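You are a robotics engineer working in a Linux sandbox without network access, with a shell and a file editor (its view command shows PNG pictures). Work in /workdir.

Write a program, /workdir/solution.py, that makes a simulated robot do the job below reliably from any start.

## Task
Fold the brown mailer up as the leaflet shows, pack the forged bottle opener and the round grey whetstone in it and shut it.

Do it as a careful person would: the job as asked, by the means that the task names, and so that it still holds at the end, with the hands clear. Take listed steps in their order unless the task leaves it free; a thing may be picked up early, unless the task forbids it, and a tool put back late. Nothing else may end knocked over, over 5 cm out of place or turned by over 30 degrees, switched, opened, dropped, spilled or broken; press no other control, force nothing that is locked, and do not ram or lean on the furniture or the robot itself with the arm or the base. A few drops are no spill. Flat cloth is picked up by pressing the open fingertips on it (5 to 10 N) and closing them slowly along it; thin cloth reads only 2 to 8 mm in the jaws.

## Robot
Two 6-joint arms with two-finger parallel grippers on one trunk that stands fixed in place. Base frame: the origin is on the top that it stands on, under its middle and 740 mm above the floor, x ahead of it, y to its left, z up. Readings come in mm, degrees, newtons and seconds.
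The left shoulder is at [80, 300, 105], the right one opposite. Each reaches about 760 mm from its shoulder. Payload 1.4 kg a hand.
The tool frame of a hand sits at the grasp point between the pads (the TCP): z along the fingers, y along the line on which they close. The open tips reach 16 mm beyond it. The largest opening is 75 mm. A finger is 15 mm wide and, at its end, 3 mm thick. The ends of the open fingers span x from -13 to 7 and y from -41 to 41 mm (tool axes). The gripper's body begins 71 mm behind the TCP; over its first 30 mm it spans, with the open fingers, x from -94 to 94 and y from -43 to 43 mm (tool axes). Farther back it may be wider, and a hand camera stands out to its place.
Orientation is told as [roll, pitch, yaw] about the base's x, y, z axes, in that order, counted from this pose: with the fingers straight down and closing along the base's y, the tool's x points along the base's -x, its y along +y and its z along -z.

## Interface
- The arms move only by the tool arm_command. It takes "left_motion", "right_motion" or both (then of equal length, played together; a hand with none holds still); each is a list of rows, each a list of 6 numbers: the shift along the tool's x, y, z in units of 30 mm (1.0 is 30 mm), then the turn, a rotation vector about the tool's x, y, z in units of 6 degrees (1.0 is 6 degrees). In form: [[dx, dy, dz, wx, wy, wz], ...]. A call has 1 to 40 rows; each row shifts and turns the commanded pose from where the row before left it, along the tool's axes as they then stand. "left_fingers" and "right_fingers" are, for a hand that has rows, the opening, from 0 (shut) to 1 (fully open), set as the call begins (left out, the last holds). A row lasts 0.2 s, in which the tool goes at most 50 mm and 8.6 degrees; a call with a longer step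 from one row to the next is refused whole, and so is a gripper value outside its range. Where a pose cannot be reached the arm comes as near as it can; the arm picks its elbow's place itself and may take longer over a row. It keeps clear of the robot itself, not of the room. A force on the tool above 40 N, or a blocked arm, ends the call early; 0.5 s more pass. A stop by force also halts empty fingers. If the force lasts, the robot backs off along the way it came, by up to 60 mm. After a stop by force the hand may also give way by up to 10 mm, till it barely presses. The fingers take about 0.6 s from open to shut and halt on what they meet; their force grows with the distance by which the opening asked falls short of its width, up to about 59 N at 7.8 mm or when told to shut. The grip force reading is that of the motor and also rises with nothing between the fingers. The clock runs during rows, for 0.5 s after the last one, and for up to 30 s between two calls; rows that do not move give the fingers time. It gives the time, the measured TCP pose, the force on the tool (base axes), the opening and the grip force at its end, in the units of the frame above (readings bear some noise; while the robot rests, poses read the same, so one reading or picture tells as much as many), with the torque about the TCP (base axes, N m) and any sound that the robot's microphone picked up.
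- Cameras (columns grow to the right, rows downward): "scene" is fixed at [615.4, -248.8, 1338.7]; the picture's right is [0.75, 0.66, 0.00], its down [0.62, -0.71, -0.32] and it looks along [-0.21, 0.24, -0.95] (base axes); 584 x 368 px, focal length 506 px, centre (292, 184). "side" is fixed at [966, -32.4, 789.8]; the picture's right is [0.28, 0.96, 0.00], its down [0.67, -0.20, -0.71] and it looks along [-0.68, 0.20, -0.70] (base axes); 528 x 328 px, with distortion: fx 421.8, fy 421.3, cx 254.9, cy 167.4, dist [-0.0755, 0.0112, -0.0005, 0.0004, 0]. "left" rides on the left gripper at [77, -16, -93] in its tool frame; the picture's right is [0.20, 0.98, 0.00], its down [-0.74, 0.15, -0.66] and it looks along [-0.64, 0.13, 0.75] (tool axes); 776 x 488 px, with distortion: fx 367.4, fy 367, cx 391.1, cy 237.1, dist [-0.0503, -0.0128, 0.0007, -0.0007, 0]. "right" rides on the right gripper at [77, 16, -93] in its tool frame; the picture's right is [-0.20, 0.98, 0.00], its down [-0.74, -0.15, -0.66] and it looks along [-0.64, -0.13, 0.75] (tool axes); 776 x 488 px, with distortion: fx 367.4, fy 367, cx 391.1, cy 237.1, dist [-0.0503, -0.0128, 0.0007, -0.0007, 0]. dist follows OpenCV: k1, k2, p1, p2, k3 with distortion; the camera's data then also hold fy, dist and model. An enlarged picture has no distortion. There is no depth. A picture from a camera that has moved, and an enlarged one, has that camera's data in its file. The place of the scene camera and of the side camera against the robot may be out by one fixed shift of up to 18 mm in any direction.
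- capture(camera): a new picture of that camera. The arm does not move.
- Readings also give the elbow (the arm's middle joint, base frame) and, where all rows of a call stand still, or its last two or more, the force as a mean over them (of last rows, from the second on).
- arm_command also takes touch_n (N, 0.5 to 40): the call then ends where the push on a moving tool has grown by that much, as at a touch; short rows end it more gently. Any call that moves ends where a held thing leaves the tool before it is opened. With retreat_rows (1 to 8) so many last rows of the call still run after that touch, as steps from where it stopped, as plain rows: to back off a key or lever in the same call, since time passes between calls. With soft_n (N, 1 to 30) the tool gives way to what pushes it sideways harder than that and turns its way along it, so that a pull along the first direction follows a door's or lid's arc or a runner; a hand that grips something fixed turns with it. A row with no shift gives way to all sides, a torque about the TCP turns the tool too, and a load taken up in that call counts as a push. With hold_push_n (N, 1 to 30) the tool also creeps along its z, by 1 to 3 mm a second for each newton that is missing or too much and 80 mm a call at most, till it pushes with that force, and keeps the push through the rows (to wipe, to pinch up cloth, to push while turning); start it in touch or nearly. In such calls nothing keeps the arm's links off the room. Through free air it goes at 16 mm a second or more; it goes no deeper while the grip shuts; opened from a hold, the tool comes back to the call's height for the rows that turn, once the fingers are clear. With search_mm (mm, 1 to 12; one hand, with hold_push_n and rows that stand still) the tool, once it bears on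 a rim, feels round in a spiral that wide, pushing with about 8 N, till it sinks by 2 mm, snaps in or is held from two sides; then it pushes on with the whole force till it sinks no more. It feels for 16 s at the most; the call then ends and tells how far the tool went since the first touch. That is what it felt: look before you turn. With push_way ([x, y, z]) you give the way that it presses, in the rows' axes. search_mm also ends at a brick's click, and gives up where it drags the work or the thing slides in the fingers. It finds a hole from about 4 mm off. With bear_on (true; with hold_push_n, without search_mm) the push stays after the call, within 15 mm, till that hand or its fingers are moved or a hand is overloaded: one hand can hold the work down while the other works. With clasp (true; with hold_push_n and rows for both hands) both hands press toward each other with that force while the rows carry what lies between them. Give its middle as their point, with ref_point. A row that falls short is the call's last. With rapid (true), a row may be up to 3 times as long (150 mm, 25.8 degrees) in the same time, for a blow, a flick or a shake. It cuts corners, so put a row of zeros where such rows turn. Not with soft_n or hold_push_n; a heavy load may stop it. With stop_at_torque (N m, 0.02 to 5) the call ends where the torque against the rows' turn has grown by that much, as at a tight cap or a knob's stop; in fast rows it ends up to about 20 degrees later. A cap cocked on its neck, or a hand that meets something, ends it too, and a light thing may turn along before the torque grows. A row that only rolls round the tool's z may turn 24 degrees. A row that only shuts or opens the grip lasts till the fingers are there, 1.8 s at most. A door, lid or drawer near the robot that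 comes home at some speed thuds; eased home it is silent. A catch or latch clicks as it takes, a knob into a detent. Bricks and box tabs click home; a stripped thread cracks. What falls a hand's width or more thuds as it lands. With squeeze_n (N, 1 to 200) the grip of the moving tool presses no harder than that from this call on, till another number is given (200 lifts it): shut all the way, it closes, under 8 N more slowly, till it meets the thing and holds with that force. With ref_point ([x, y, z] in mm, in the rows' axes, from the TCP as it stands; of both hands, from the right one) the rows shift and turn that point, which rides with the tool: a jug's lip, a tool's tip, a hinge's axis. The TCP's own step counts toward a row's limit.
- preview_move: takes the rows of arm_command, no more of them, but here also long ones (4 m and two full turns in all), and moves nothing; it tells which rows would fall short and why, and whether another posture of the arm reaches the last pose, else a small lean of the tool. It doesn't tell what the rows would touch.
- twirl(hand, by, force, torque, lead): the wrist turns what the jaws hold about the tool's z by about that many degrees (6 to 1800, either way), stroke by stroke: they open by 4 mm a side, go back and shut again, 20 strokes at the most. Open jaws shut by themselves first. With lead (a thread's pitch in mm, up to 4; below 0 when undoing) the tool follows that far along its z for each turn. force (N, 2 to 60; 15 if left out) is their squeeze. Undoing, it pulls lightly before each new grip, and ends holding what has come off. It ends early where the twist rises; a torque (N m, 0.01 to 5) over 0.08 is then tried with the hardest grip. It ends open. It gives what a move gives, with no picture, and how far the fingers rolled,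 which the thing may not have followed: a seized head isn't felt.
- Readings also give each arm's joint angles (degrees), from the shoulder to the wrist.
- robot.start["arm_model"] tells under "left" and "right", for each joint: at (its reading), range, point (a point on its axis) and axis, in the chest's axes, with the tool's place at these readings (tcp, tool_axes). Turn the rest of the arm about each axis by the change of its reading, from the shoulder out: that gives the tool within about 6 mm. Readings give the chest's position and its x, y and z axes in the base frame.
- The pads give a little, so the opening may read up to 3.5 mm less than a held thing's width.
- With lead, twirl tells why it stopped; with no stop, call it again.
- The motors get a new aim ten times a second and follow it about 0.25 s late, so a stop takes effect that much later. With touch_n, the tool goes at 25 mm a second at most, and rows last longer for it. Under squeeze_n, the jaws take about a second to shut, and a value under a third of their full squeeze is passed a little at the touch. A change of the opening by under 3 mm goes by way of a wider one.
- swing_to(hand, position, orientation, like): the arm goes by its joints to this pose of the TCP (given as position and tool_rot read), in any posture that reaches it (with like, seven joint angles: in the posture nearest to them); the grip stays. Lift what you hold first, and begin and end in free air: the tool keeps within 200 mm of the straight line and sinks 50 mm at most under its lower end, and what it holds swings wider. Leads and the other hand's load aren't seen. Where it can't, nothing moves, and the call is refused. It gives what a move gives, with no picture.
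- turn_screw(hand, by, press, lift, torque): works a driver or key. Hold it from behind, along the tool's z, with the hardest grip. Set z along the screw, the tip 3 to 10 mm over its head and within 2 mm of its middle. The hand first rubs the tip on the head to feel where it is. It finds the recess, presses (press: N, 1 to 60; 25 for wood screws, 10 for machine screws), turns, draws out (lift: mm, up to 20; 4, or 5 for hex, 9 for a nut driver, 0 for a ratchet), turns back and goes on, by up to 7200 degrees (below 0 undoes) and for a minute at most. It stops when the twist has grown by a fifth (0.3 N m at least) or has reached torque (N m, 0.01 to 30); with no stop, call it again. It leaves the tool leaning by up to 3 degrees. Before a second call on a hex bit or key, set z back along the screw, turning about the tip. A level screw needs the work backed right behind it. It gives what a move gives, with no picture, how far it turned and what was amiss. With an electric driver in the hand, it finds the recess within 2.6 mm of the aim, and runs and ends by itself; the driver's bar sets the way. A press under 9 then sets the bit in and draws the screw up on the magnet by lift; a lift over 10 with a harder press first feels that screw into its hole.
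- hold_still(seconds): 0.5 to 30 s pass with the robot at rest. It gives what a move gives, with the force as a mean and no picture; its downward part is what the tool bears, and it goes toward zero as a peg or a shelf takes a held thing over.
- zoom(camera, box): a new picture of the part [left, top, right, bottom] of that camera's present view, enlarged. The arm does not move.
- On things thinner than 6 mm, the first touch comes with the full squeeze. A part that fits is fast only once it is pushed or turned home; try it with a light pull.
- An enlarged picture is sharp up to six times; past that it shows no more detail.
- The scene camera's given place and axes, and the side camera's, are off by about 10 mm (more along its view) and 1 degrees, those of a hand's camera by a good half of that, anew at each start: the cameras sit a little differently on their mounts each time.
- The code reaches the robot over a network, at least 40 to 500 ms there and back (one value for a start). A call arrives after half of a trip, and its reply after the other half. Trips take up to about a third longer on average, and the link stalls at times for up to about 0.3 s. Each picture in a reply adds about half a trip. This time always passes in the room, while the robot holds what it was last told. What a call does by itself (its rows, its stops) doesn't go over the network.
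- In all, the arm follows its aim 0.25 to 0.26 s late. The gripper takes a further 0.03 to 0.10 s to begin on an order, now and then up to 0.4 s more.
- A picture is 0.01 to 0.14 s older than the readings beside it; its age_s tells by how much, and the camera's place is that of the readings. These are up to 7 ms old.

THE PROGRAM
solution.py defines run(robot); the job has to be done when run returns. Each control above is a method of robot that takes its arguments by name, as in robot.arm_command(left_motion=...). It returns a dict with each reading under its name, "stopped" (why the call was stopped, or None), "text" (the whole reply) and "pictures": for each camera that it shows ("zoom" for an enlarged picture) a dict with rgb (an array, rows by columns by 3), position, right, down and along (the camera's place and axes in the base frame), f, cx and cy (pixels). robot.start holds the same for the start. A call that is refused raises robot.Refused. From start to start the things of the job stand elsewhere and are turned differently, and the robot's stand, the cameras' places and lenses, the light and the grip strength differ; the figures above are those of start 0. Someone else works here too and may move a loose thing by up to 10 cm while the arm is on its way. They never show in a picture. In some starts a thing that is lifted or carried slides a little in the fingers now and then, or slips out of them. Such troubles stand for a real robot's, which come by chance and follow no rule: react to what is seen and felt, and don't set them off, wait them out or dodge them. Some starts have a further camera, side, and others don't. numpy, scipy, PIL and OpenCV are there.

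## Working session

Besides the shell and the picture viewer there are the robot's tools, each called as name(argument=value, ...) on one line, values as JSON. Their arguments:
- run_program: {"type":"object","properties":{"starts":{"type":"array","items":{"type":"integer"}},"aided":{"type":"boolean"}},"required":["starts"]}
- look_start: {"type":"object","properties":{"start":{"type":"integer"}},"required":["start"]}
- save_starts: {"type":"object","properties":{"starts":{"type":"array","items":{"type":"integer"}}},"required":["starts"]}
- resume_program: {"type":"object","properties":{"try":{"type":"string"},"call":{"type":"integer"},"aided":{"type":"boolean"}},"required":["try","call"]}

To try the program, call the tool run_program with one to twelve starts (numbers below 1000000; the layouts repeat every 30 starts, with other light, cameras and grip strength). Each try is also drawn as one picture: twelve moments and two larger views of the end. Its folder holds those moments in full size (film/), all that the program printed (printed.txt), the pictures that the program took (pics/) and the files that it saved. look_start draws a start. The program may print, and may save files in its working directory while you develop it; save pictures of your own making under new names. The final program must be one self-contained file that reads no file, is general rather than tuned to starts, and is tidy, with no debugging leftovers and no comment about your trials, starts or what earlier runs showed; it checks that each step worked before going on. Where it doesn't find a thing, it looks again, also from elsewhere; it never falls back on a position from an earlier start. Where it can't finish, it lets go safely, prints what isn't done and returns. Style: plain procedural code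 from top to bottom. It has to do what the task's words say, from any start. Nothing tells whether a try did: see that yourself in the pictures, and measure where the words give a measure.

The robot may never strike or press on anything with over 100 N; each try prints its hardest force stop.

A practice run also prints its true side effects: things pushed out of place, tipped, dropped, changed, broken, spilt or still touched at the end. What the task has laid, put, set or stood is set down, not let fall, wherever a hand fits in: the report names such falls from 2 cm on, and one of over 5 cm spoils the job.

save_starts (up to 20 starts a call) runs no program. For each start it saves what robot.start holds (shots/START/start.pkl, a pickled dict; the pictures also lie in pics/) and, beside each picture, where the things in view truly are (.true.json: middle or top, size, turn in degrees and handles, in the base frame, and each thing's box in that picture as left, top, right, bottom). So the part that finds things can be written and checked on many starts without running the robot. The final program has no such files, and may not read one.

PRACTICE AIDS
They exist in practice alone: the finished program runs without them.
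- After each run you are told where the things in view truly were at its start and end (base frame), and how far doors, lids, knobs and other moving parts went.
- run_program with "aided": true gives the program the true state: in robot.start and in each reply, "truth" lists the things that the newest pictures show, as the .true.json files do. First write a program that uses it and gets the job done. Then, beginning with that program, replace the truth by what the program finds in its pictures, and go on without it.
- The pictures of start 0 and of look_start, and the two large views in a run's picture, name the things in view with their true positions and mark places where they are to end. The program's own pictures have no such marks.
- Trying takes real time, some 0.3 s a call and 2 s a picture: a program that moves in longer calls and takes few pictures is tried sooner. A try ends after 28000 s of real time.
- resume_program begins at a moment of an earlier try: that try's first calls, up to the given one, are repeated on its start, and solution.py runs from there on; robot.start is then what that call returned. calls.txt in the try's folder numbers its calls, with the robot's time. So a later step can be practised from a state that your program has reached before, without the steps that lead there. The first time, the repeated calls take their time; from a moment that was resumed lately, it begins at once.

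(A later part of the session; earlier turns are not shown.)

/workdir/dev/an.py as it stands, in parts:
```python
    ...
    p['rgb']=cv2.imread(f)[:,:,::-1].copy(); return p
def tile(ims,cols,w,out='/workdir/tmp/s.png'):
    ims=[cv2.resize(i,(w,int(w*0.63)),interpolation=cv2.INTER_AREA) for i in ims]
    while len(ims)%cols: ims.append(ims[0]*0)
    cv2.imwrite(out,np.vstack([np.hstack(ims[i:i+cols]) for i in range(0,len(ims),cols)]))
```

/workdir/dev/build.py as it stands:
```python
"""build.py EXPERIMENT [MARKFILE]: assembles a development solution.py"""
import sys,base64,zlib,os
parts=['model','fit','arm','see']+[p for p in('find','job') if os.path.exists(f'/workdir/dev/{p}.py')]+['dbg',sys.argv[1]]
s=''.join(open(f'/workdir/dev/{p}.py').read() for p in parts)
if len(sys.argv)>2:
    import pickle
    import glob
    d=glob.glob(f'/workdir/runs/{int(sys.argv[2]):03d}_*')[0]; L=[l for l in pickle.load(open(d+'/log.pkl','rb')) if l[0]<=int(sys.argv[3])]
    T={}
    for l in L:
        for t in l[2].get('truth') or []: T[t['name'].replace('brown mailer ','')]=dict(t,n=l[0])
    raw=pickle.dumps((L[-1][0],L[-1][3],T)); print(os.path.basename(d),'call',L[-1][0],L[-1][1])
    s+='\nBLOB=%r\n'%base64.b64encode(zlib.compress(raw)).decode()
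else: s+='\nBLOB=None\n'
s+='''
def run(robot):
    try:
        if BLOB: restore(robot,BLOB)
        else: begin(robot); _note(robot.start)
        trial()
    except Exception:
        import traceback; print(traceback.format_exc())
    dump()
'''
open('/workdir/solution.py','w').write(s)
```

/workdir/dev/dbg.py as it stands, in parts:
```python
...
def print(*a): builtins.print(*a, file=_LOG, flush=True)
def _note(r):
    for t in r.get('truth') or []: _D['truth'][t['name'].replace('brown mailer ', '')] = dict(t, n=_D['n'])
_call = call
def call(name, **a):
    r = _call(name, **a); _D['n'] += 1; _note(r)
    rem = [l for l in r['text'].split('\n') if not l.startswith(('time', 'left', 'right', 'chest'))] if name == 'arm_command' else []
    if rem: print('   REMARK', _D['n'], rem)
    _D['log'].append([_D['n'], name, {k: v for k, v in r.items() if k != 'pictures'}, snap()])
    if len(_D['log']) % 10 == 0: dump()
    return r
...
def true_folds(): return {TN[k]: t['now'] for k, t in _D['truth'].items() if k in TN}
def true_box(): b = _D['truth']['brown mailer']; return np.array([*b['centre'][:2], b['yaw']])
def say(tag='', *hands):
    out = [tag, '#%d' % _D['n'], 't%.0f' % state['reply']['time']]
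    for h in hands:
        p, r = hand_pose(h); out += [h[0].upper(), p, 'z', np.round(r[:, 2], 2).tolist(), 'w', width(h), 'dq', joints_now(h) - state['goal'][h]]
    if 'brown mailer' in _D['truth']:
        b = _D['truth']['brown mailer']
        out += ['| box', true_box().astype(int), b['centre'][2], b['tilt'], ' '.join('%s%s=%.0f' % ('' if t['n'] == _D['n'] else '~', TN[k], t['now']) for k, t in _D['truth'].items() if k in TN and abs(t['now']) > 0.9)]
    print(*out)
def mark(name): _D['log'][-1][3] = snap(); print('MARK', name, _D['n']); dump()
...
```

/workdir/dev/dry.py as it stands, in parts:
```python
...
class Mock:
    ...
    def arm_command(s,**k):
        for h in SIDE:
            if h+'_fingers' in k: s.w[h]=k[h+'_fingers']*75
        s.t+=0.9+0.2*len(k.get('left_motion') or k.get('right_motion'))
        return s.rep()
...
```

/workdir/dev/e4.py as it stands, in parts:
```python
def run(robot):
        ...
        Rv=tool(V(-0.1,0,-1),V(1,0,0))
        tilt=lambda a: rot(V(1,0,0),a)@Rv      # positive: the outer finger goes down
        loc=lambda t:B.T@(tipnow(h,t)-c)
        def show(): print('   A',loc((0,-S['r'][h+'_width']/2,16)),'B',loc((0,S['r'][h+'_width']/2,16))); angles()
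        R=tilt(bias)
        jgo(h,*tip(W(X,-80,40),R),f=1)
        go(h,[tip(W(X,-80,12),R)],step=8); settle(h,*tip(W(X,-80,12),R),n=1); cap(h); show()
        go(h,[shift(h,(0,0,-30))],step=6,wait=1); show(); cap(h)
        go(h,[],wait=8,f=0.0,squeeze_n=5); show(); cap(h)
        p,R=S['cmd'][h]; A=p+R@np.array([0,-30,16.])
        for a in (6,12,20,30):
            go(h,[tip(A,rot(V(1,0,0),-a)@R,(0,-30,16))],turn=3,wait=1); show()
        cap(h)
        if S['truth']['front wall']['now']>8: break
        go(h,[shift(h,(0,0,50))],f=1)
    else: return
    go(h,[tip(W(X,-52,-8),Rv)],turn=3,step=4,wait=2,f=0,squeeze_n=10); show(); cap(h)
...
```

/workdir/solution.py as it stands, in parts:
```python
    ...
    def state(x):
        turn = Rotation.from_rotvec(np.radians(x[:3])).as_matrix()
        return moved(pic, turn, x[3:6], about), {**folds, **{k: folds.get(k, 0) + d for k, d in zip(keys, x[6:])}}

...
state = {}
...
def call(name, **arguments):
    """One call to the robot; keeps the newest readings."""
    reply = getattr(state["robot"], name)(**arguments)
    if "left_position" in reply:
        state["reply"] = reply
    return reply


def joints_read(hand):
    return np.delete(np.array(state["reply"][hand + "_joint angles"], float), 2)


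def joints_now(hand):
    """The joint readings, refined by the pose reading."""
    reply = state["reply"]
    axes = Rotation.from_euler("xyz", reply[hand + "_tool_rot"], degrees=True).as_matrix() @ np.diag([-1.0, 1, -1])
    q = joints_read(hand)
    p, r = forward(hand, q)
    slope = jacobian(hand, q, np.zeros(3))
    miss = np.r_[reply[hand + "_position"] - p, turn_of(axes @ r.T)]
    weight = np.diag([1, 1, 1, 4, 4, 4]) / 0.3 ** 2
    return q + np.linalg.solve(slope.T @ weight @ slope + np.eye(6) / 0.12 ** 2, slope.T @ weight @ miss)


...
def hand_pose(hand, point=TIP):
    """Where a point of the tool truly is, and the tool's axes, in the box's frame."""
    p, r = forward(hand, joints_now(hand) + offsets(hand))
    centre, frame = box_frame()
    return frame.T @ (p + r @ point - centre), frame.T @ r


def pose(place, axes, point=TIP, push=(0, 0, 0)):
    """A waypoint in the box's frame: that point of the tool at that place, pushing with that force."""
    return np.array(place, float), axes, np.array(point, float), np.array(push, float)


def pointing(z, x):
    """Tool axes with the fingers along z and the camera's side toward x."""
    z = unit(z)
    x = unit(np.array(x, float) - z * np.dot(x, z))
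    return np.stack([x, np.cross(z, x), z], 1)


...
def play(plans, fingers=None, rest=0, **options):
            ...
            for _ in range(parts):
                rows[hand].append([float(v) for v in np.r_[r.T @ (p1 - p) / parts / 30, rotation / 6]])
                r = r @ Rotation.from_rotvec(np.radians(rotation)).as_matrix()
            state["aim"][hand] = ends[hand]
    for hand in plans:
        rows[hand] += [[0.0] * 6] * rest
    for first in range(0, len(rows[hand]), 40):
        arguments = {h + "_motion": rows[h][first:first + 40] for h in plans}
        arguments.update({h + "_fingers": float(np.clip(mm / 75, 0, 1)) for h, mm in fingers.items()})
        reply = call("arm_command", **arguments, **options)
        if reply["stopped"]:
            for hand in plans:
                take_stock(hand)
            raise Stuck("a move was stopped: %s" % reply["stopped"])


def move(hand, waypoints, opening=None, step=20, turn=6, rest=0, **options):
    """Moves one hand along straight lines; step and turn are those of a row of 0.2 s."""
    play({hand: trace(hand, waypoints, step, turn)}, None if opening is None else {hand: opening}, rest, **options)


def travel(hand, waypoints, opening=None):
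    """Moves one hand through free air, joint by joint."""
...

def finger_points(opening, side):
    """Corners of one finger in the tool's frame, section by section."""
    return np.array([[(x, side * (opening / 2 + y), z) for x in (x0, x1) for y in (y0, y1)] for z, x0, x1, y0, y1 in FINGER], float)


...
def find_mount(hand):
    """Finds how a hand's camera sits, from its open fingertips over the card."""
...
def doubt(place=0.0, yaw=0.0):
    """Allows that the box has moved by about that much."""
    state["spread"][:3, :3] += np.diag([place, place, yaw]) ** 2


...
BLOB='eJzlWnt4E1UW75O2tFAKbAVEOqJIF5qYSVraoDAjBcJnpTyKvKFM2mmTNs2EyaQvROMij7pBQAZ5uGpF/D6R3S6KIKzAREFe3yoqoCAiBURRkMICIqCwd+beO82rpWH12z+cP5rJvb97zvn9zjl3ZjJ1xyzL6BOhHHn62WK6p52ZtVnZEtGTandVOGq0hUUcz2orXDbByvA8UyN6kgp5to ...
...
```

View /workdir/runs/018_start3/film.png

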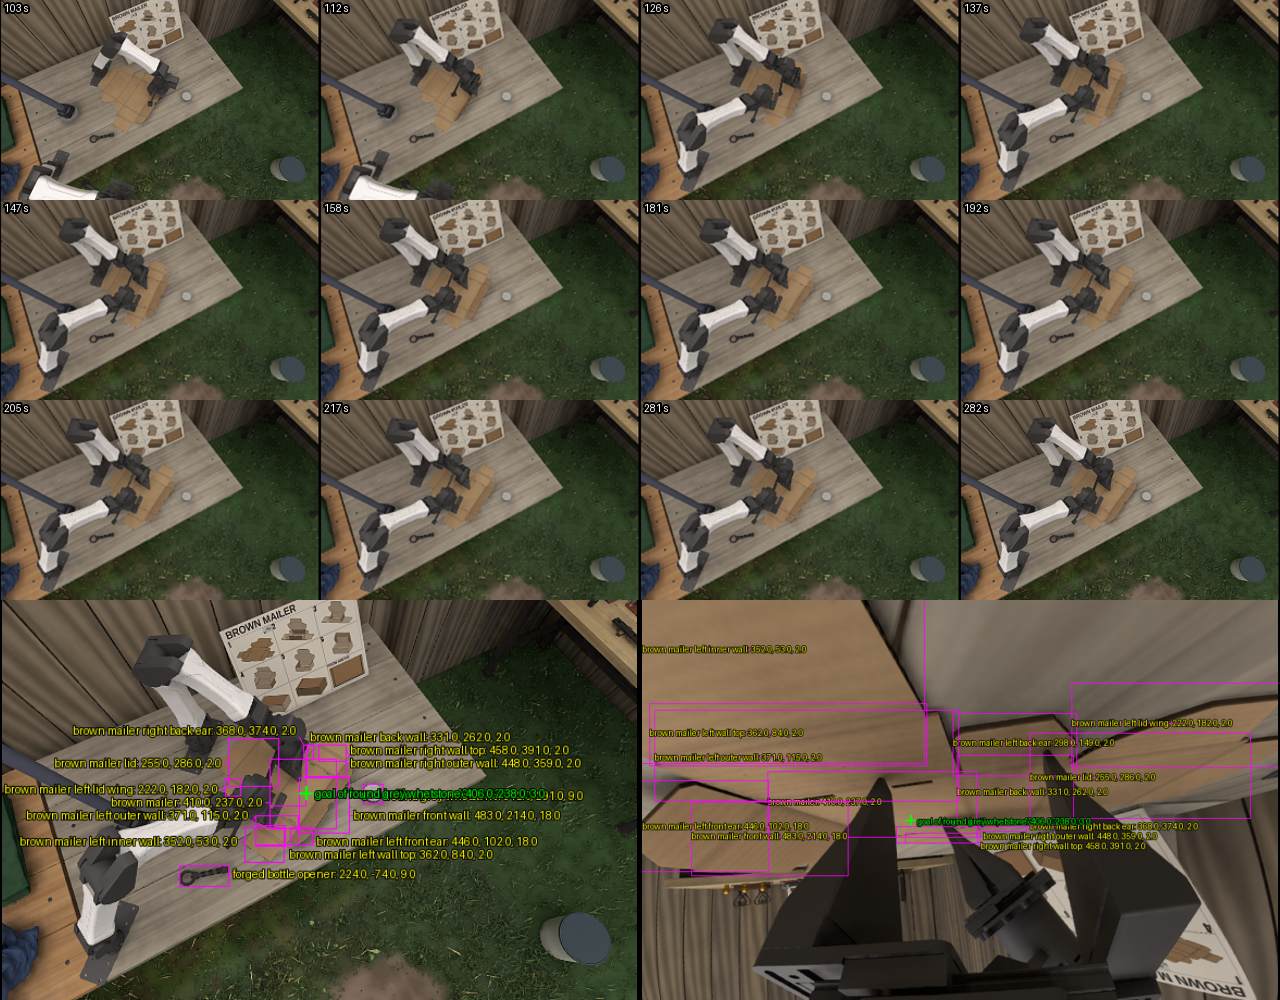

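```bash
cd /workdir && cat > dev/sim.py <<'E'
"""My own rough replica (measured sizes, guessed card law) for checking motions: sim.py [x y yaw] [fold=deg ...]"""
import sys,os,time,pickle,numpy as np,cv2,mujoco
from scipy.spatial.transform import Rotation as Ro
from scipy.spatial import ConvexHull
os.chdir('/workdir/tmp'); G={}
exec(compile(open(os.environ.get('SOL','/workdir/solution.py')).read(),'solution','exec'),G)
PANELS,NAMES,SIDE,FINGER,forward,inverse=[G[k] for k in('PANELS','NAMES','SIDE','FINGER','forward','inverse')]
R0=np.diag([-1.,1,-1]); MU=float(os.environ.get('MU',1.2)); KC=float(os.environ.get('KC',1.0))
def f(v): return ' '.join('%.6g'%x for x in np.ravel(v))
def bx(x0,x1,y0,y1,z0,z1): return np.array([(x,y,z) for x in(x0,x1) for y in(y0,y1) for z in(z0,z1)],float)
def cyl(a,b,r,n=10):
    a,b=np.array(a,float),np.array(b,float); d=(b-a)/np.linalg.norm(b-a); u=np.cross(d,[.3,.5,.8]); u/=np.linalg.norm(u); v=np.cross(d,u)
    return np.array([p+r*(np.cos(t)*u+np.sin(t)*v) for p in(a,b) for t in np.arange(n)*2*np.pi/n])
GEO={}; assets=[]
def geom(name,P,col,extra=''):
    GEO[name]=(P,col); assets.append(f'<mesh name="{name}" vertex="{f(P/1000)}"/>'); return f'<geom name="{name}" type="mesh" mesh="{name}" {extra}/>'
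def inert(m,p=(0,0,0),i=1e-3): return f'<inertial mass="{m}" pos="{f(p)}" diaginertia="{i} {i} {i}"/>'
def arm(h):
    s=SIDE[h]; c=(90,90,100) if s>0 else (110,90,70); E=f'contype="{2 if s>0 else 4}" conaffinity="{13 if s>0 else 11}" priority="1" friction="{MU} .005 .0001"'
    fl=np.radians([.33,.75,.5,.33,.5,.5])*[80,80,80,10,10,10]; dm=[5,5,5,1,1,1]
    J=lambda i,ax:f'<joint name="{h}{i}" axis="{f(ax)}" damping="{dm[i]}" frictionloss="{fl[i]}" armature="{.03 if i<3 else .005}" solreffriction=".004 1" solimpfriction=".99 .999 .001"/>'
    fo=252.24*np.array([-np.sin(np.radians(13.76)),0,np.cos(np.radians(13.76))]); fing=''
    for sd in(-1,1):
        S=G['finger_points'](0,sd); gs=''.join(geom(f'{h} finger{sd} {i}',np.r_[S[i],S[i+1]],c,E) for i in range(len(S)-1))+geom(f'{h} finger{sd} root',bx(-85,10,0,sd*26,-71,-57),c,E)
        fing+=f'<body name="{h}f{sd}" gravcomp="1">{inert(.07,i=1e-4)}<joint name="{h}f{sd}" type="slide" axis="0 {sd} 0" range="0 .0375" damping="30" armature=".3" solreflimit=".004 1"/>{gs}</body>'
    hand=geom(h+' rail',bx(-94,10,-43,43,-92,-71),c,E)+geom(h+' motor',cyl((-44,0,-90),(-44,0,-195),30),c,E)+geom(h+' camera',bx(70,104,-16*s-17,-16*s+17,-122,-86),c,E)+geom(h+' stalk',cyl((-20,0,-122),(80,-16*s,-112),9,6),c,E)
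    return f'''<body gravcomp="1" pos="{f([.06,.3*s,.105])}">{inert(.5)}{J(0,(0,0,-s))}{geom(h+' base',cyl((0,0,-100),(0,0,35),50),c,'contype="0" conaffinity="9"')}
<body gravcomp="1" pos=".02 0 0">{inert(1.4,(0,0,.13),.01)}{J(1,(0,1,0))}{geom(h+' upper',cyl((0,0,0),(0,0,290),40),(200,200,200),E)}
<body gravcomp="1" pos="0 0 .264">{inert(1,fo/2000,.006)}{J(2,(0,1,0))}{geom(h+' fore',cyl((-50,0,0),fo*1.1,33),(200,200,200),E)}
<body gravcomp="1" pos="{f(fo/1000)}">{inert(.45,(0,0,.05))}{J(3,(0,1,0))}{geom(h+' wrist',cyl((0,0,-20),(0,0,74),36),c,E)}{geom(h+' wrist motor',cyl((-100,0,74),(30,0,74),30),c,E)}
<body gravcomp="1" pos="0 0 .074">{inert(.35)}{J(4,(-s,0,0))}
<body gravcomp="1">{inert(.1)}{J(5,(0,0,-s))}<body name="{h}" gravcomp="1" pos=".0441 0 .1659">{inert(.6,(-.03,0,-.1))}{hand}{fing}</body></body></body></body></body></body></body>'''
def panel(n,origin):
    par,(px,py),(dx,dy),out=PANELS[n]; o=np.array([px,py,1.5]) if par else np.array([0,0,1.5]); out=np.array(out,float)
    P=np.array([(x,y,z) for x,y in out for z in(0,3)])-o; a=ConvexHull(out).volume
    j=f'<joint name="{n}" axis="{dy} {-dx} 0" stiffness="{KC*hl(n)/1000}" damping="{.03*KC*hl(n)/1000}" armature="2e-5" frictionloss="{.01*KC*hl(n)/1000}"/>' if par else '<freejoint name="box"/>'
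    col=(215,165,110) if n[:3] in('bas','lid','out') else (225,140,90) if 'ear' in n or 'wing' in n else (195,170,120)
    return f'<body name="{n}" pos="{f((o-origin)/1000)}">{j}{geom(n,P,col,f"""mass="{a*5e-7}" contype="1" conaffinity="15" """)}'+''.join(panel(k,o) for k in NAMES if PANELS[k][0]==n)+'</body>'
def hl(n): return {'fro':190,'bac':190,'lid':175,'tuc':165,'out':105,'top':99,'inn':98,'win':92}[n[:3]] if 'ear' not in n else 53
THINGS=[('opener',bx(-66,66,-9,9,-8.5,8.5),(50,50,50)),('stone',cyl((0,0,-8.5),(0,0,8.5),27.5,14),(170,170,170))]
body=arm('left')+arm('right')+panel('base',np.zeros(3))+''.join(f'<body name="{n}" pos="{-.3} {.2*i-.1} .009"><freejoint name="{n}"/>{geom(n,P,c,"""mass=".1" contype="1" conaffinity="15" """)}</body>' for i,(n,P,c) in enumerate(THINGS))
post=geom('post',cyl((10,0,4),(10,0,25),55),(60,60,90),'contype="8" conaffinity="7"')+geom('pole',cyl((10,0,25),(10,0,700),16),(60,60,90),'contype="8" conaffinity="7"')
act=''.join(f'<position name="{h}{i}" joint="{h}{i}" kp="{80 if i<3 else 10}"/>' for h in SIDE for i in range(6))+''.join(f'<position name="{h}f" joint="{h}f1" kp="30000" forcerange="-100 100"/>' for h in SIDE)
ex=''.join(f'<exclude body1="{a}" body2="{b}"/>' for t in'+-' for a,b in(('outer'+t,'inner'+t),('base','inner'+t)))
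m=mujoco.MjModel.from_xml_string(f'''<mujoco><option timestep=".002" integrator="implicitfast" cone="elliptic" impratio="10"/><default><geom friction=".5 .005 .0001" solref=".004 1" solimp=".95 .99 .001"/></default>
<asset>{''.join(assets)}</asset><worldbody><geom name="table" type="plane" size="2 2 .1" contype="8" conaffinity="7"/>{post}{body}</worldbody><contact>{ex}</contact>
<equality>{''.join(f'<joint joint1="{h}f1" joint2="{h}f-1" solref=".004 1" solimp=".99 .999 .001"/>' for h in SIDE)}</equality><actuator>{act}</actuator></mujoco>''')
d=mujoco.MjData(m); QA={h:[m.joint(f'{h}{i}').qposadr[0] for i in range(6)] for h in SIDE}; HI=[m.joint(n).qposadr[0] for n in NAMES[1:]]
FACES={}
for n,(P,c) in GEO.items():
    H=ConvexHull(P); F={}
    for s_,e in zip(H.simplices,H.equations): F.setdefault(tuple(np.round(e,3)),set()).update(s_)
    FACES[n]=[(np.array(e[:3]),list(i)) for e,i in F.items()]
def render(eye,at,size=(560,400),span=420,label=''):
    eye,at=np.array(eye,float),np.array(at,float); a=at-eye; D=np.linalg.norm(a); a/=D; r=np.cross(a,[0,0,1]); r/=np.linalg.norm(r); M=np.stack([r,np.cross(a,r),a]); W,H=size; fo=W*D/span
    im=np.full((H,W,3),235,np.uint8); Z=np.zeros((H,W))
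    for n,(P,c) in GEO.items():
        b=m.geom(n).bodyid[0]; R=d.xmat[b].reshape(3,3); Q=(P@R.T+d.xpos[b]*1000-eye)@M.T
        if Q[:,2].min()<50: continue
        U=Q[:,:2]/Q[:,2:]*fo+[W/2,H/2]
        for nn,i in FACES[n]:
            N=M@R@nn; k=N@Q[i[0]]
            if k>=0: continue
            x0,y0=np.maximum(U[i].min(0).astype(int)-1,0); x1,y1=np.minimum(U[i].max(0).astype(int)+2,[W,H])
            if x1<=x0 or y1<=y0: continue
            mk=np.zeros((y1-y0,x1-x0),np.uint8); hull=cv2.convexHull(np.round((U[i]-[x0,y0])*16).astype(np.int32)); cv2.fillConvexPoly(mk,hull,1,8,4); cv2.polylines(mk,[hull],True,2,1,8,4)
            iz=np.minimum((N[0]*(np.arange(x0,x1)-W/2)[None]/fo+N[1]*(np.arange(y0,y1)-H/2)[:,None]/fo+N[2])/k,1/Q[i,2].min())
            ok=(mk>0)&(iz>Z[y0:y1,x0:x1]); Z[y0:y1,x0:x1][ok]=iz[ok]; sh=.65+.35*abs((R@nn)@[.3,.4,.87])
            im[y0:y1,x0:x1][ok]=(np.array(c[::-1])*sh*np.where(mk[ok]==2,.6,1)[:,None]).astype(np.uint8)
    cv2.putText(im,label,(4,16),0,.5,(0,0,200),1); return im
def springback(peak): return SB*np.tanh(peak/SB*.62)+4*np.minimum(peak/10,1)
SB=float(os.environ.get('SB',40))
class Sim:
    class Refused(Exception): pass
    def __init__(s,box,folds={}):
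        s.cmd={}; s.open={h:.0375 for h in SIDE}; s.sq={h:59 for h in SIDE}; s.rest=np.array([folds.get(n,0.) for n in NAMES[1:]]); s.peak=s.rest*1.3; s.shots=[]; s.latched={}; s.hits={}
        for h in SIDE:
            q=np.array([0,24.8,75,80,90,0.]); d.qpos[QA[h]]=np.radians(q-[0,0,0,0,90,0]); s.cmd[h]=forward(h,q)
            for sd in(1,-1): d.joint(f'{h}f{sd}').qpos=.0375
        s.q={h:d.qpos[QA[h]].copy() for h in SIDE}; d.qpos[HI]=np.radians(s.rest)
        d.joint('box').qpos=[box[0]/1000,box[1]/1000,.0015,np.cos(np.radians(box[2]/2)),0,0,np.sin(np.radians(box[2]/2))]; mujoco.mj_forward(m,d); s.start=s.reply()
    def folds(s): return dict(zip(NAMES[1:],np.degrees(d.qpos[HI])))
    def box(s): R=d.body('base').xmat.reshape(3,3); return np.r_[d.body('base').xpos[:2]*1000,np.degrees(np.arctan2(R[1,0],R[0,0]))],np.degrees(np.arccos(min(R[2,2],1)))
    def reply(s):
        r={'time':d.time,'stopped':None,'text':'','pictures':{}}
        for h in SIDE:
            r[h+'_position']=d.body(h).xpos*1000; r[h+'_tool_rot']=Ro.from_matrix(d.body(h).xmat.reshape(3,3)@R0).as_euler('xyz',degrees=True)
            r[h+'_joint angles']=np.insert(np.degrees(d.qpos[QA[h]])+[0,0,0,0,90,0],2,0); r[h+'_width']=round(max(d.joint(h+'f1').qpos[0]*2000,0),1); r[h+'_grip_force']=0
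        b,t=s.box(); F=s.folds()
        r['truth']=[{'name':'brown mailer','centre':[*b[:2],round(d.body('base').xpos[2]*1000)],'yaw':b[2],'tilt':round(t)}]+[{'name':k,'now':F[v]} for k,v in G['TN'].items()]
        return r
    def tick(s,goal):
        for h in SIDE:
            s.q[h]+=(goal[h]-s.q[h])*.12; i=m.actuator(h+'0').id; d.ctrl[i:i+6]=s.q[h]; a=m.actuator(h+'f'); c=d.ctrl[a.id] if d.time else .0375
            d.ctrl[a.id]=c+np.clip((s.open[h] or -.004)-c,-.0012,.0012); a.forcerange=[-2*s.sq[h],100]
        th=np.degrees(d.qpos[HI]); s.peak=np.maximum(s.peak,th); Y=springback(np.maximum(s.peak,15)); e=th-s.rest
        s.rest+=np.sign(e)*(np.maximum(abs(e)-1.25*Y,0)+np.maximum(abs(e)-Y,0)*.02/2.5)
        for t in'+-':
            ii=[NAMES.index(k+t)-1 for k in('outer','top','inner')]; P=d.body('inner'+t); e=d.body('base').xmat.reshape(3,3).T@(P.xpos+P.xmat.reshape(3,3)@[float(t+'.0564'),0,0]-d.body('base').xpos)*1000
            if t not in s.latched and abs(e[0])>89 and abs(e[0])<96 and e[2]<4.5 and th[ii[2]]>40:
                s.latched[t]=ii; G['print']('   SIM click',t)
                for i in ii: m.joint(NAMES[i+1]).stiffness=5
        for ii in s.latched.values(): s.rest[ii]=90
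        m.qpos_spring[HI]=np.radians(s.rest); mujoco.mj_step(m,d,10)
        for i,c in enumerate(d.contact):
            a,b=m.geom(c.geom1).name,m.geom(c.geom2).name; ra,rb=a.startswith(('left','right')),b.startswith(('left','right'))
            if ra or rb:
                if not ra: a,b=b,a
                F=np.zeros(6); mujoco.mj_contactForce(m,d,i,F)
                if F[0]>.05: k=(a,b); s.hits[k]=max(s.hits.get(k,0),F[0])
    def run(s,T):
        goal={h:np.radians(inverse(h,*s.cmd[h])[0]-[0,0,0,0,90,0]) for h in SIDE}; old=getattr(s,'goal',goal); n=int(round(T/.02))
        for i in range(n): s.tick({h:old[h]+(goal[h]-old[h])*min((i+1)/10,1) for h in SIDE})
        s.goal=goal
    def arm_command(s,**k):
        s.hits={}; s.run(.2)
        for h in SIDE:
            if h+'_fingers' in k: s.open[h]=k[h+'_fingers']*.0375
            if 'squeeze_n' in k and h+'_motion' in k: s.sq[h]=min(k['squeeze_n'],59)
        for i in range(len(k.get('left_motion') or k['right_motion'])):
            for h in SIDE:
                if h+'_motion' in k: r=np.array(k[h+'_motion'][i]); p,R=s.cmd[h]; s.cmd[h]=(p+R@r[:3]*30,R@Ro.from_rotvec(np.radians(r[3:]*6)).as_matrix())
            s.run(.2)
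        s.run(.7 if 'squeeze_n' not in k else 2)
        bad={f'{a}/{b}':round(v,1) for(a,b),v in s.hits.items() if 'finger' not in a or b.startswith(('left','right','po')) or (b=='table' and a[-1]!='0') or os.environ.get('ALL')}
        if bad: G['print']('   SIM HIT',bad)
        return s.reply()
    def hold_still(s,seconds): s.run(seconds); return s.reply()
    def capture(s,camera): s.run(.2); return {'text':''}
    def shot(s,label,eye=(250,-600,450),at=(0,0,50),span=480):
        b,_=s.box(); B=G['spin']((0,0,1),b[2]); c=np.r_[b[:2],0]; s.shots.append(render(c+B@eye,c+B@at,span=span,label=str(label)))
def look(h,loose=None,**k):
    G['call']('capture',camera=h); st=G['state']; st['belief'][:3]=S.box()[0]+rng.normal(0,NOISE,3)*[1,1,.3]; F=S.folds()
    st['folds']={**st['folds'],**{n:F[n]+rng.normal(0,NOISE*2) for n in loose or {}}}; return {'good':200,'share':.8}
if __name__=='__main__':
    a=[x for x in sys.argv[1:] if '=' not in x]; NOISE=float(os.environ.get('NOISE',0)); rng=np.random.default_rng(int(os.environ.get('SEED',0)))
    F={}
    for x in sys.argv[1:]:
        if '=' in x: k,v=x.split('='); F.update({n:float(v) for n in NAMES if n==k or n[:-1]==k.replace('_',' ') or n==k.replace('_',' ')})
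    S=Sim([float(x) for x in a],F); G.update(look=look,find_mount=lambda h:True,shot=S.shot,BLOB=None,SIM=S,dump=lambda:0); t=time.time(); G['run'](S)
    print(open('log.txt').read(),'sim %.0f s, real %.0f s'%(d.time,time.time()-t))
    if S.shots:
        c=3 if len(S.shots)<=9 else 4; I=S.shots+[S.shots[0]*0]*(-len(S.shots)%c); cv2.imwrite('s.png',np.vstack([np.hstack(I[i:i+c]) for i in range(0,len(I),c)]))
E
echo "def shot(*a, **k): pass" >> dev/dbg.py
cat > dev/e8.py <<'E'
def trial():
    h='left'; V=pointing((0,0,-1),(-1,0,0)); X=np.array([1,0,0])
    def fr(t): print(t,'t%.0f'%state['reply']['time'],hand_pose(h)[0],true_box(),'front %.1f'%true_folds()['front'])
    state['belief'][:3]=true_box()
    p,R=hand_pose(h); move(h,[pose(p+[0,0,50],R),pose((70,-125,70),V)],75); shot(0)
    g='right'; H=pointing((0.7,0,-1),(1,0,0))
    travel(g,[pose((-120,60,120),H),pose((-95,20,40),H)],75); print(find_mount(g)); state['folds']=true_folds(); doubt(8,2); look(g,reaches=(40,24,12,6,4,3))
    move(g,[pose((-82,0,15),H),pose((-82,0,2),H),pose((-82,0,2),H,push=(0,0,-15))],step=8); say('hold',g); shot(1)
    look(h); move(h,[pose((80,-118,18),V)],0); fr('ready'); mark('ready')
    arc=lambda d,r: pose((80,-52.5-r*np.cos(np.radians(d))-4*np.sin(np.radians(d)),1.5+r*np.sin(np.radians(d))-2*np.cos(np.radians(d))),V)
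    move(h,[arc(25,48),arc(40,42),arc(60,42),arc(75,42)],step=6); fr('75'); shot(2)
    if true_folds()['front']<55: return
    for deg,hold in ((90,0),(90,6),(115,0),(115,6),(140,0),(140,6),(165,0),(165,6),(165,25)):
        move(h,[arc(d,42) for d in np.arange(75,deg+1,10)]+[arc(deg,42)],step=10); fr((deg,hold))
        if hold: call('hold_still',seconds=hold); shot(deg)
        move(h,[arc(d,42) for d in np.arange(deg,70,-15)]+[pose((80,-108,36),V)],step=15); fr('   free')
    call('hold_still',seconds=30); fr('   free'); state['folds']=true_folds(); look(h,{'front':3}); look(g,{'front':3})
E
python3 dev/build.py e8 && python3 dev/sim.py 347 217 76 front=36
```

```text
Traceback (most recent call last):
  File "solution", line 648, in run
  File "solution", line 628, in trial
  File "solution", line 435, in move
  File "solution", line 380, in trace
Stuck: the left arm cannot reach its way

 sim 0 s, real 0 s
```

View /workdir/tmp/s.png

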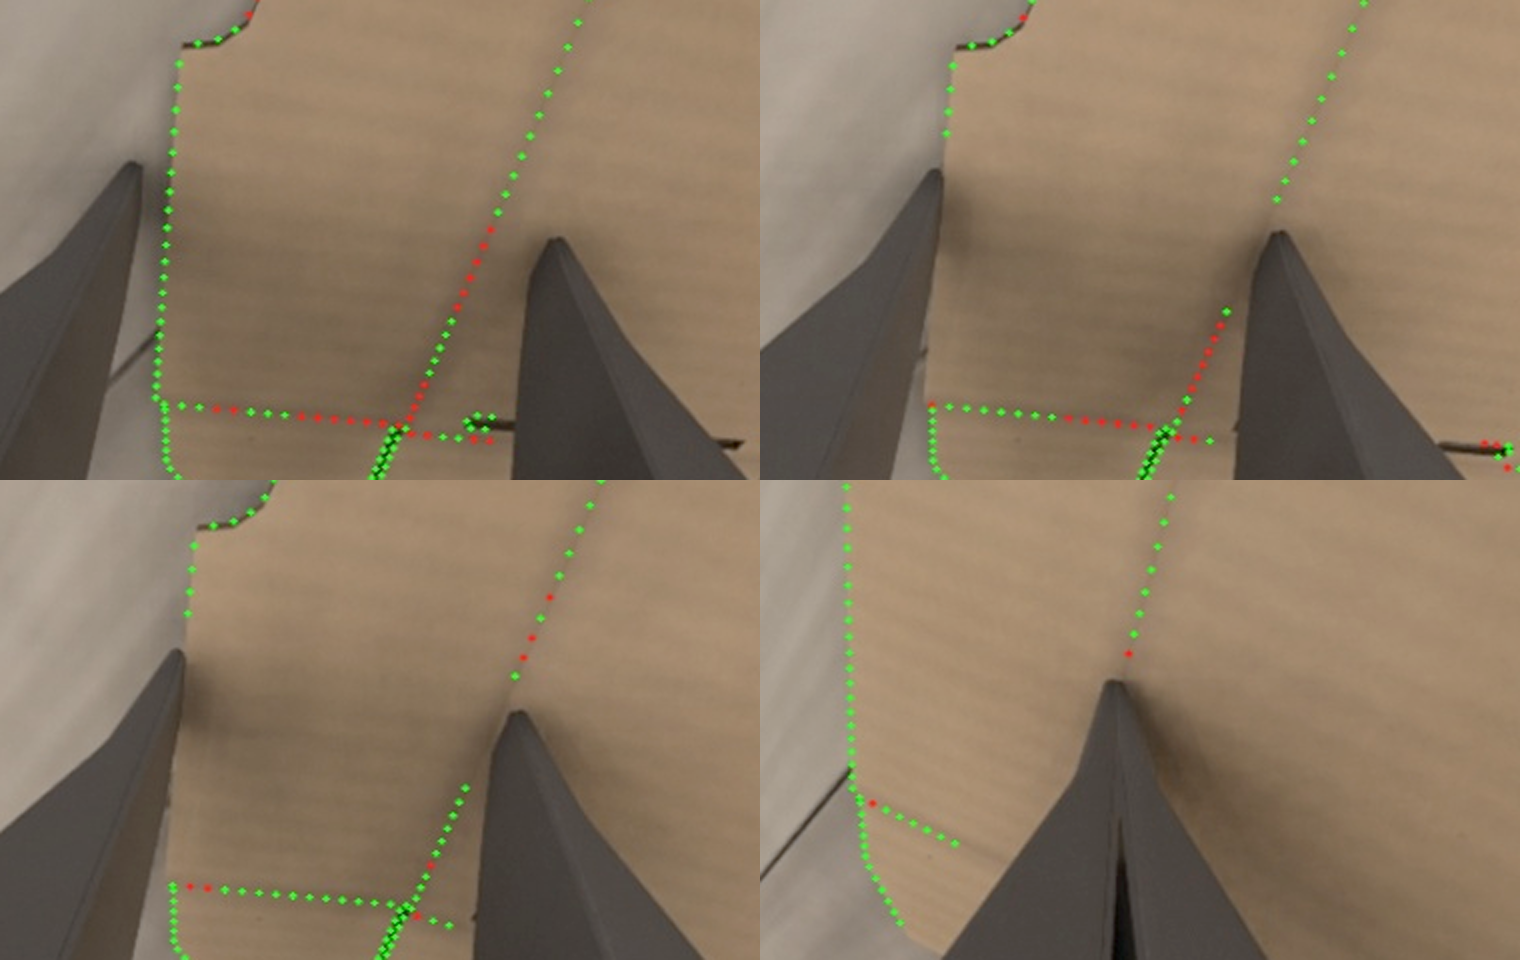

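```bash
cd /workdir && sed -i 's/move(h,\[pose(p+\[0,0,50\],R),pose((70,-125,70),V)\],75); shot(0)/BLOB and move(h,[pose(p,R),pose(p+[0,0,50],R)]); travel(h,[pose((70,-125,70),V)],75); shot(0)/; s/pose((-120,60,120),H),pose((-95,20,40),H)/pose((-120,70,120),H),pose((-85,65,40),H)/; s/(-82,0,/(-70,65,/g' dev/e8.py && python3 dev/build.py e8 && python3 dev/sim.py 347 217 76 front=36
```

```text
   REMARK 1 ['']
Traceback (most recent call last):
  File "solution", line 648, in run
  File "solution", line 630, in trial
  File "solution", line 444, in travel
Stuck: the right arm cannot reach its goal

 sim 3 s, real 0 s
```

View /workdir/tmp/s.png

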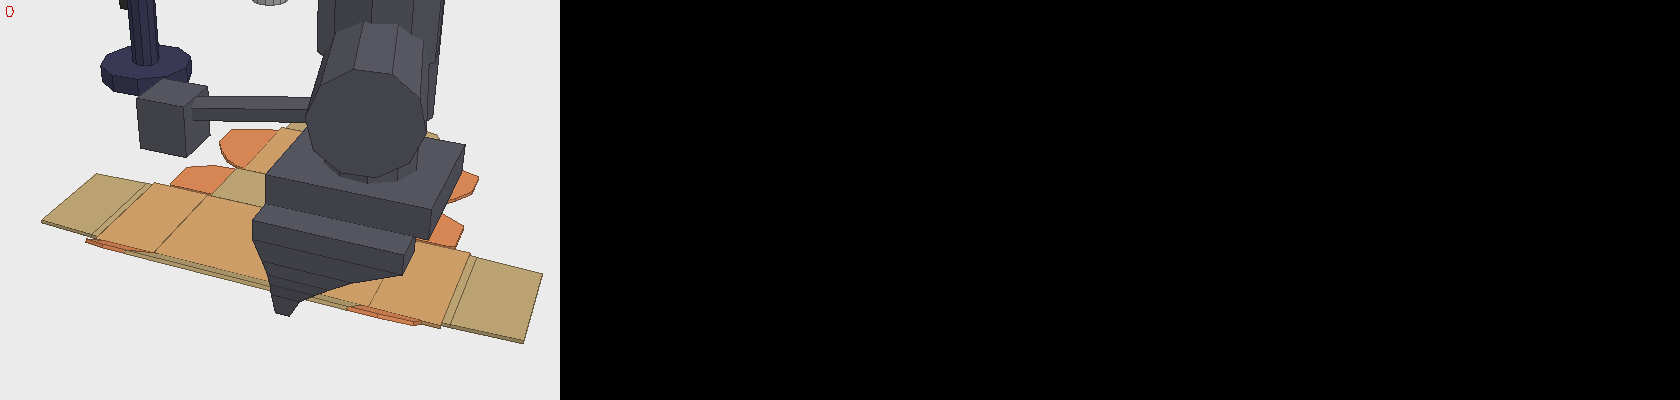

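```bash
cd /workdir && sed -i 's/H=pointing((0.7,0,-1),(1,0,0))/H=pointing((0.55,0,-1),(-1,0,0))/' dev/e8.py && sed -i "s/if not l.startswith(('time', 'left', 'right', 'chest'))/if l and not l.startswith(('time', 'left', 'right', 'chest'))/" dev/dbg.py && python3 dev/build.py e8 && python3 dev/sim.py 347 217 76 front=36
```

```text
True
hold #4 t11 R [-70.4  65.1   5.2] z [0.48, -0.0, -0.88] w 75.0 dq [ 0.  -0.2 -0.4  0.7  0.1  0. ] | box [347 217  75] 1 0 front=35
ready t13 [  79.9 -117.6   16.7] [347.1 217.1  75.9] front 35.5
MARK ready 6
75 t16 [ 81.4 -78.5  42.8] [346.7 217.7  76.2] front 68.9
(90, 0) t18 [ 82.5 -71.9  45.3] [346.2 218.4  76.6] front 74.7
   free t20 [  80.6 -107.8   35.9] [345.9 218.9  76.8] front 36.1
(90, 6) t22 [ 79.6 -80.2  52.8] [345.7 219.1  76.9] front 60.0
   free t30 [  80.  -107.9   36. ] [345.6 219.5  76.8] front 36.1
(115, 0) t33 [ 80.4 -71.1  55.7] [345.3 219.9  77. ] front 66.4
   free t35 [  80.2 -107.9   36. ] [345.3 220.   77. ] front 36.1
(115, 6) t38 [ 80.1 -38.4  40.4] [345.2 220.2  77.1] front 36.1
   free t46 [  80.3 -107.9   36. ] [345.3 220.2  76.9] front 36.1
(140, 0) t50 [ 80.5 -72.2  55.8] [345.  220.7  77.1] front 66.1
   free t52 [  80.1 -107.9   36. ] [344.9 220.8  77.1] front 36.1
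(140, 6) t55 [ 80.1 -22.9  30. ] [344.9 220.8  77.1] front 36.0
   free t64 [  80.3 -107.9   36. ] [345.  220.8  76.9] front 36.1
(165, 0) t68 [ 80.7 -13.1  18.5] [344.7 221.1  77.1] front 36.1
   free t71 [  80.2 -107.9   36. ] [344.7 221.1  77. ] front 36.0
(165, 6) t75 [ 80.1 -12.9  14.3] [344.6 221.3  77.1] front 36.0
   free t83 [  80.3 -107.9   36. ] [344.6 221.2  76.9] front 36.0
(165, 25) t87 [ 80.7 -13.1  18.5] [344.4 221.5  77.1] front 36.1
   free t115 [  80.  -108.    36.1] [344.4 221.2  76.6] front 36.0
   free t145 [  78.2 -109.4   36.3] [344.5 220.7  76. ] front 36.0
 sim 146 s, real 21 s
```

```bash
cd /workdir && python3 - <<'E'
s=open('dev/e8.py').read()
s=s.replace("pose((80,-118,18),V)","pose((80,-120,8),V)").replace("[arc(25,48),arc(40,42),arc(60,42),arc(75,42)]","[pose((80,-102,8),V),pose((80,-85,20),V),arc(75,28)]")
s=s.replace("[arc(d,42) for d in np.arange(75,deg+1,10)]+[arc(deg,42)]","[pose((80,-100,12),V),pose((80,-85,20),V)]+[arc(d,28 if d<110 else 36) for d in list(np.arange(75,deg,10))+[deg]]")
s=s.replace("[arc(d,42) for d in np.arange(deg,70,-15)]+[pose((80,-108,36),V)]","[arc(d,42) for d in np.arange(deg,70,-15)]+[pose((80,-115,25),V)]").replace("(90,0),(90,6),(115,0),(115,6)","(90,6),(115,6)")
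open('dev/e8.py','w').write(s)
E
python3 dev/build.py e8 && python3 dev/sim.py 347 217 76 front=36;  python3 dev/build.py e8 17 50
```

```text
True
hold #4 t11 R [-70.4  65.1   5.2] z [0.48, -0.0, -0.88] w 75.0 dq [ 0.  -0.2 -0.4  0.7  0.1  0. ] | box [347 217  75] 1 0 front=35
ready t13 [  79.9 -119.8    7.7] [347.1 217.1  75.9] front 35.4
MARK ready 6
75 t16 [ 81.6 -80.2  32. ] [346.7 217.8  76.2] front 70.3
(90, 6) t19 [ 83.2 -75.3  34.7] [346.1 218.6  76.6] front 73.8
   free t27 [  81.6 -114.5   24.7] [344.4 220.4  77.6] front 36.0
(115, 6) t31 [ 80.  -60.7  39.6] [343.9 221.2  78. ] front 83.4
   free t39 [  80.9 -114.7   24.9] [342.  223.3  79.1] front 43.7
(140, 0) t43 [ 79.1 -50.3  37.2] [341.7 223.8  79.3] front 90.7
   free t46 [  80.8 -114.7   24.9] [340.8 224.9  79.9] front 47.6
(140, 6) t50 [ 78.7 -48.7  36.3] [340.6 225.3  80.1] front 90.3
   free t58 [  81.1 -114.7   24.8] [339.2 226.7  80.9] front 50.5
(165, 0) t63 [ 78.5 -47.7  33. ] [339.1 227.   81. ] front 90.8
   free t66 [  80.9 -114.7   24.9] [338.5 227.6  81.3] front 51.8
(165, 6) t70 [ 78.3 -47.9  33. ] [338.3 227.9  81.4] front 89.5
   free t79 [  81.1 -114.6   24.8] [337.4 228.8  82. ] front 56.7
(165, 25) t83 [ 78.  -44.5  32. ] [337.3 229.   82. ] front 91.1
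   free t111 [  81.4 -114.6   24.7] [334.  231.8  83.9] front 56.8
   free t141 [  80.2 -115.9   24.8] [334.7 231.6  83.4] front 56.8
 sim 142 s, real 23 s
017_start3 call 50 arm_command
```

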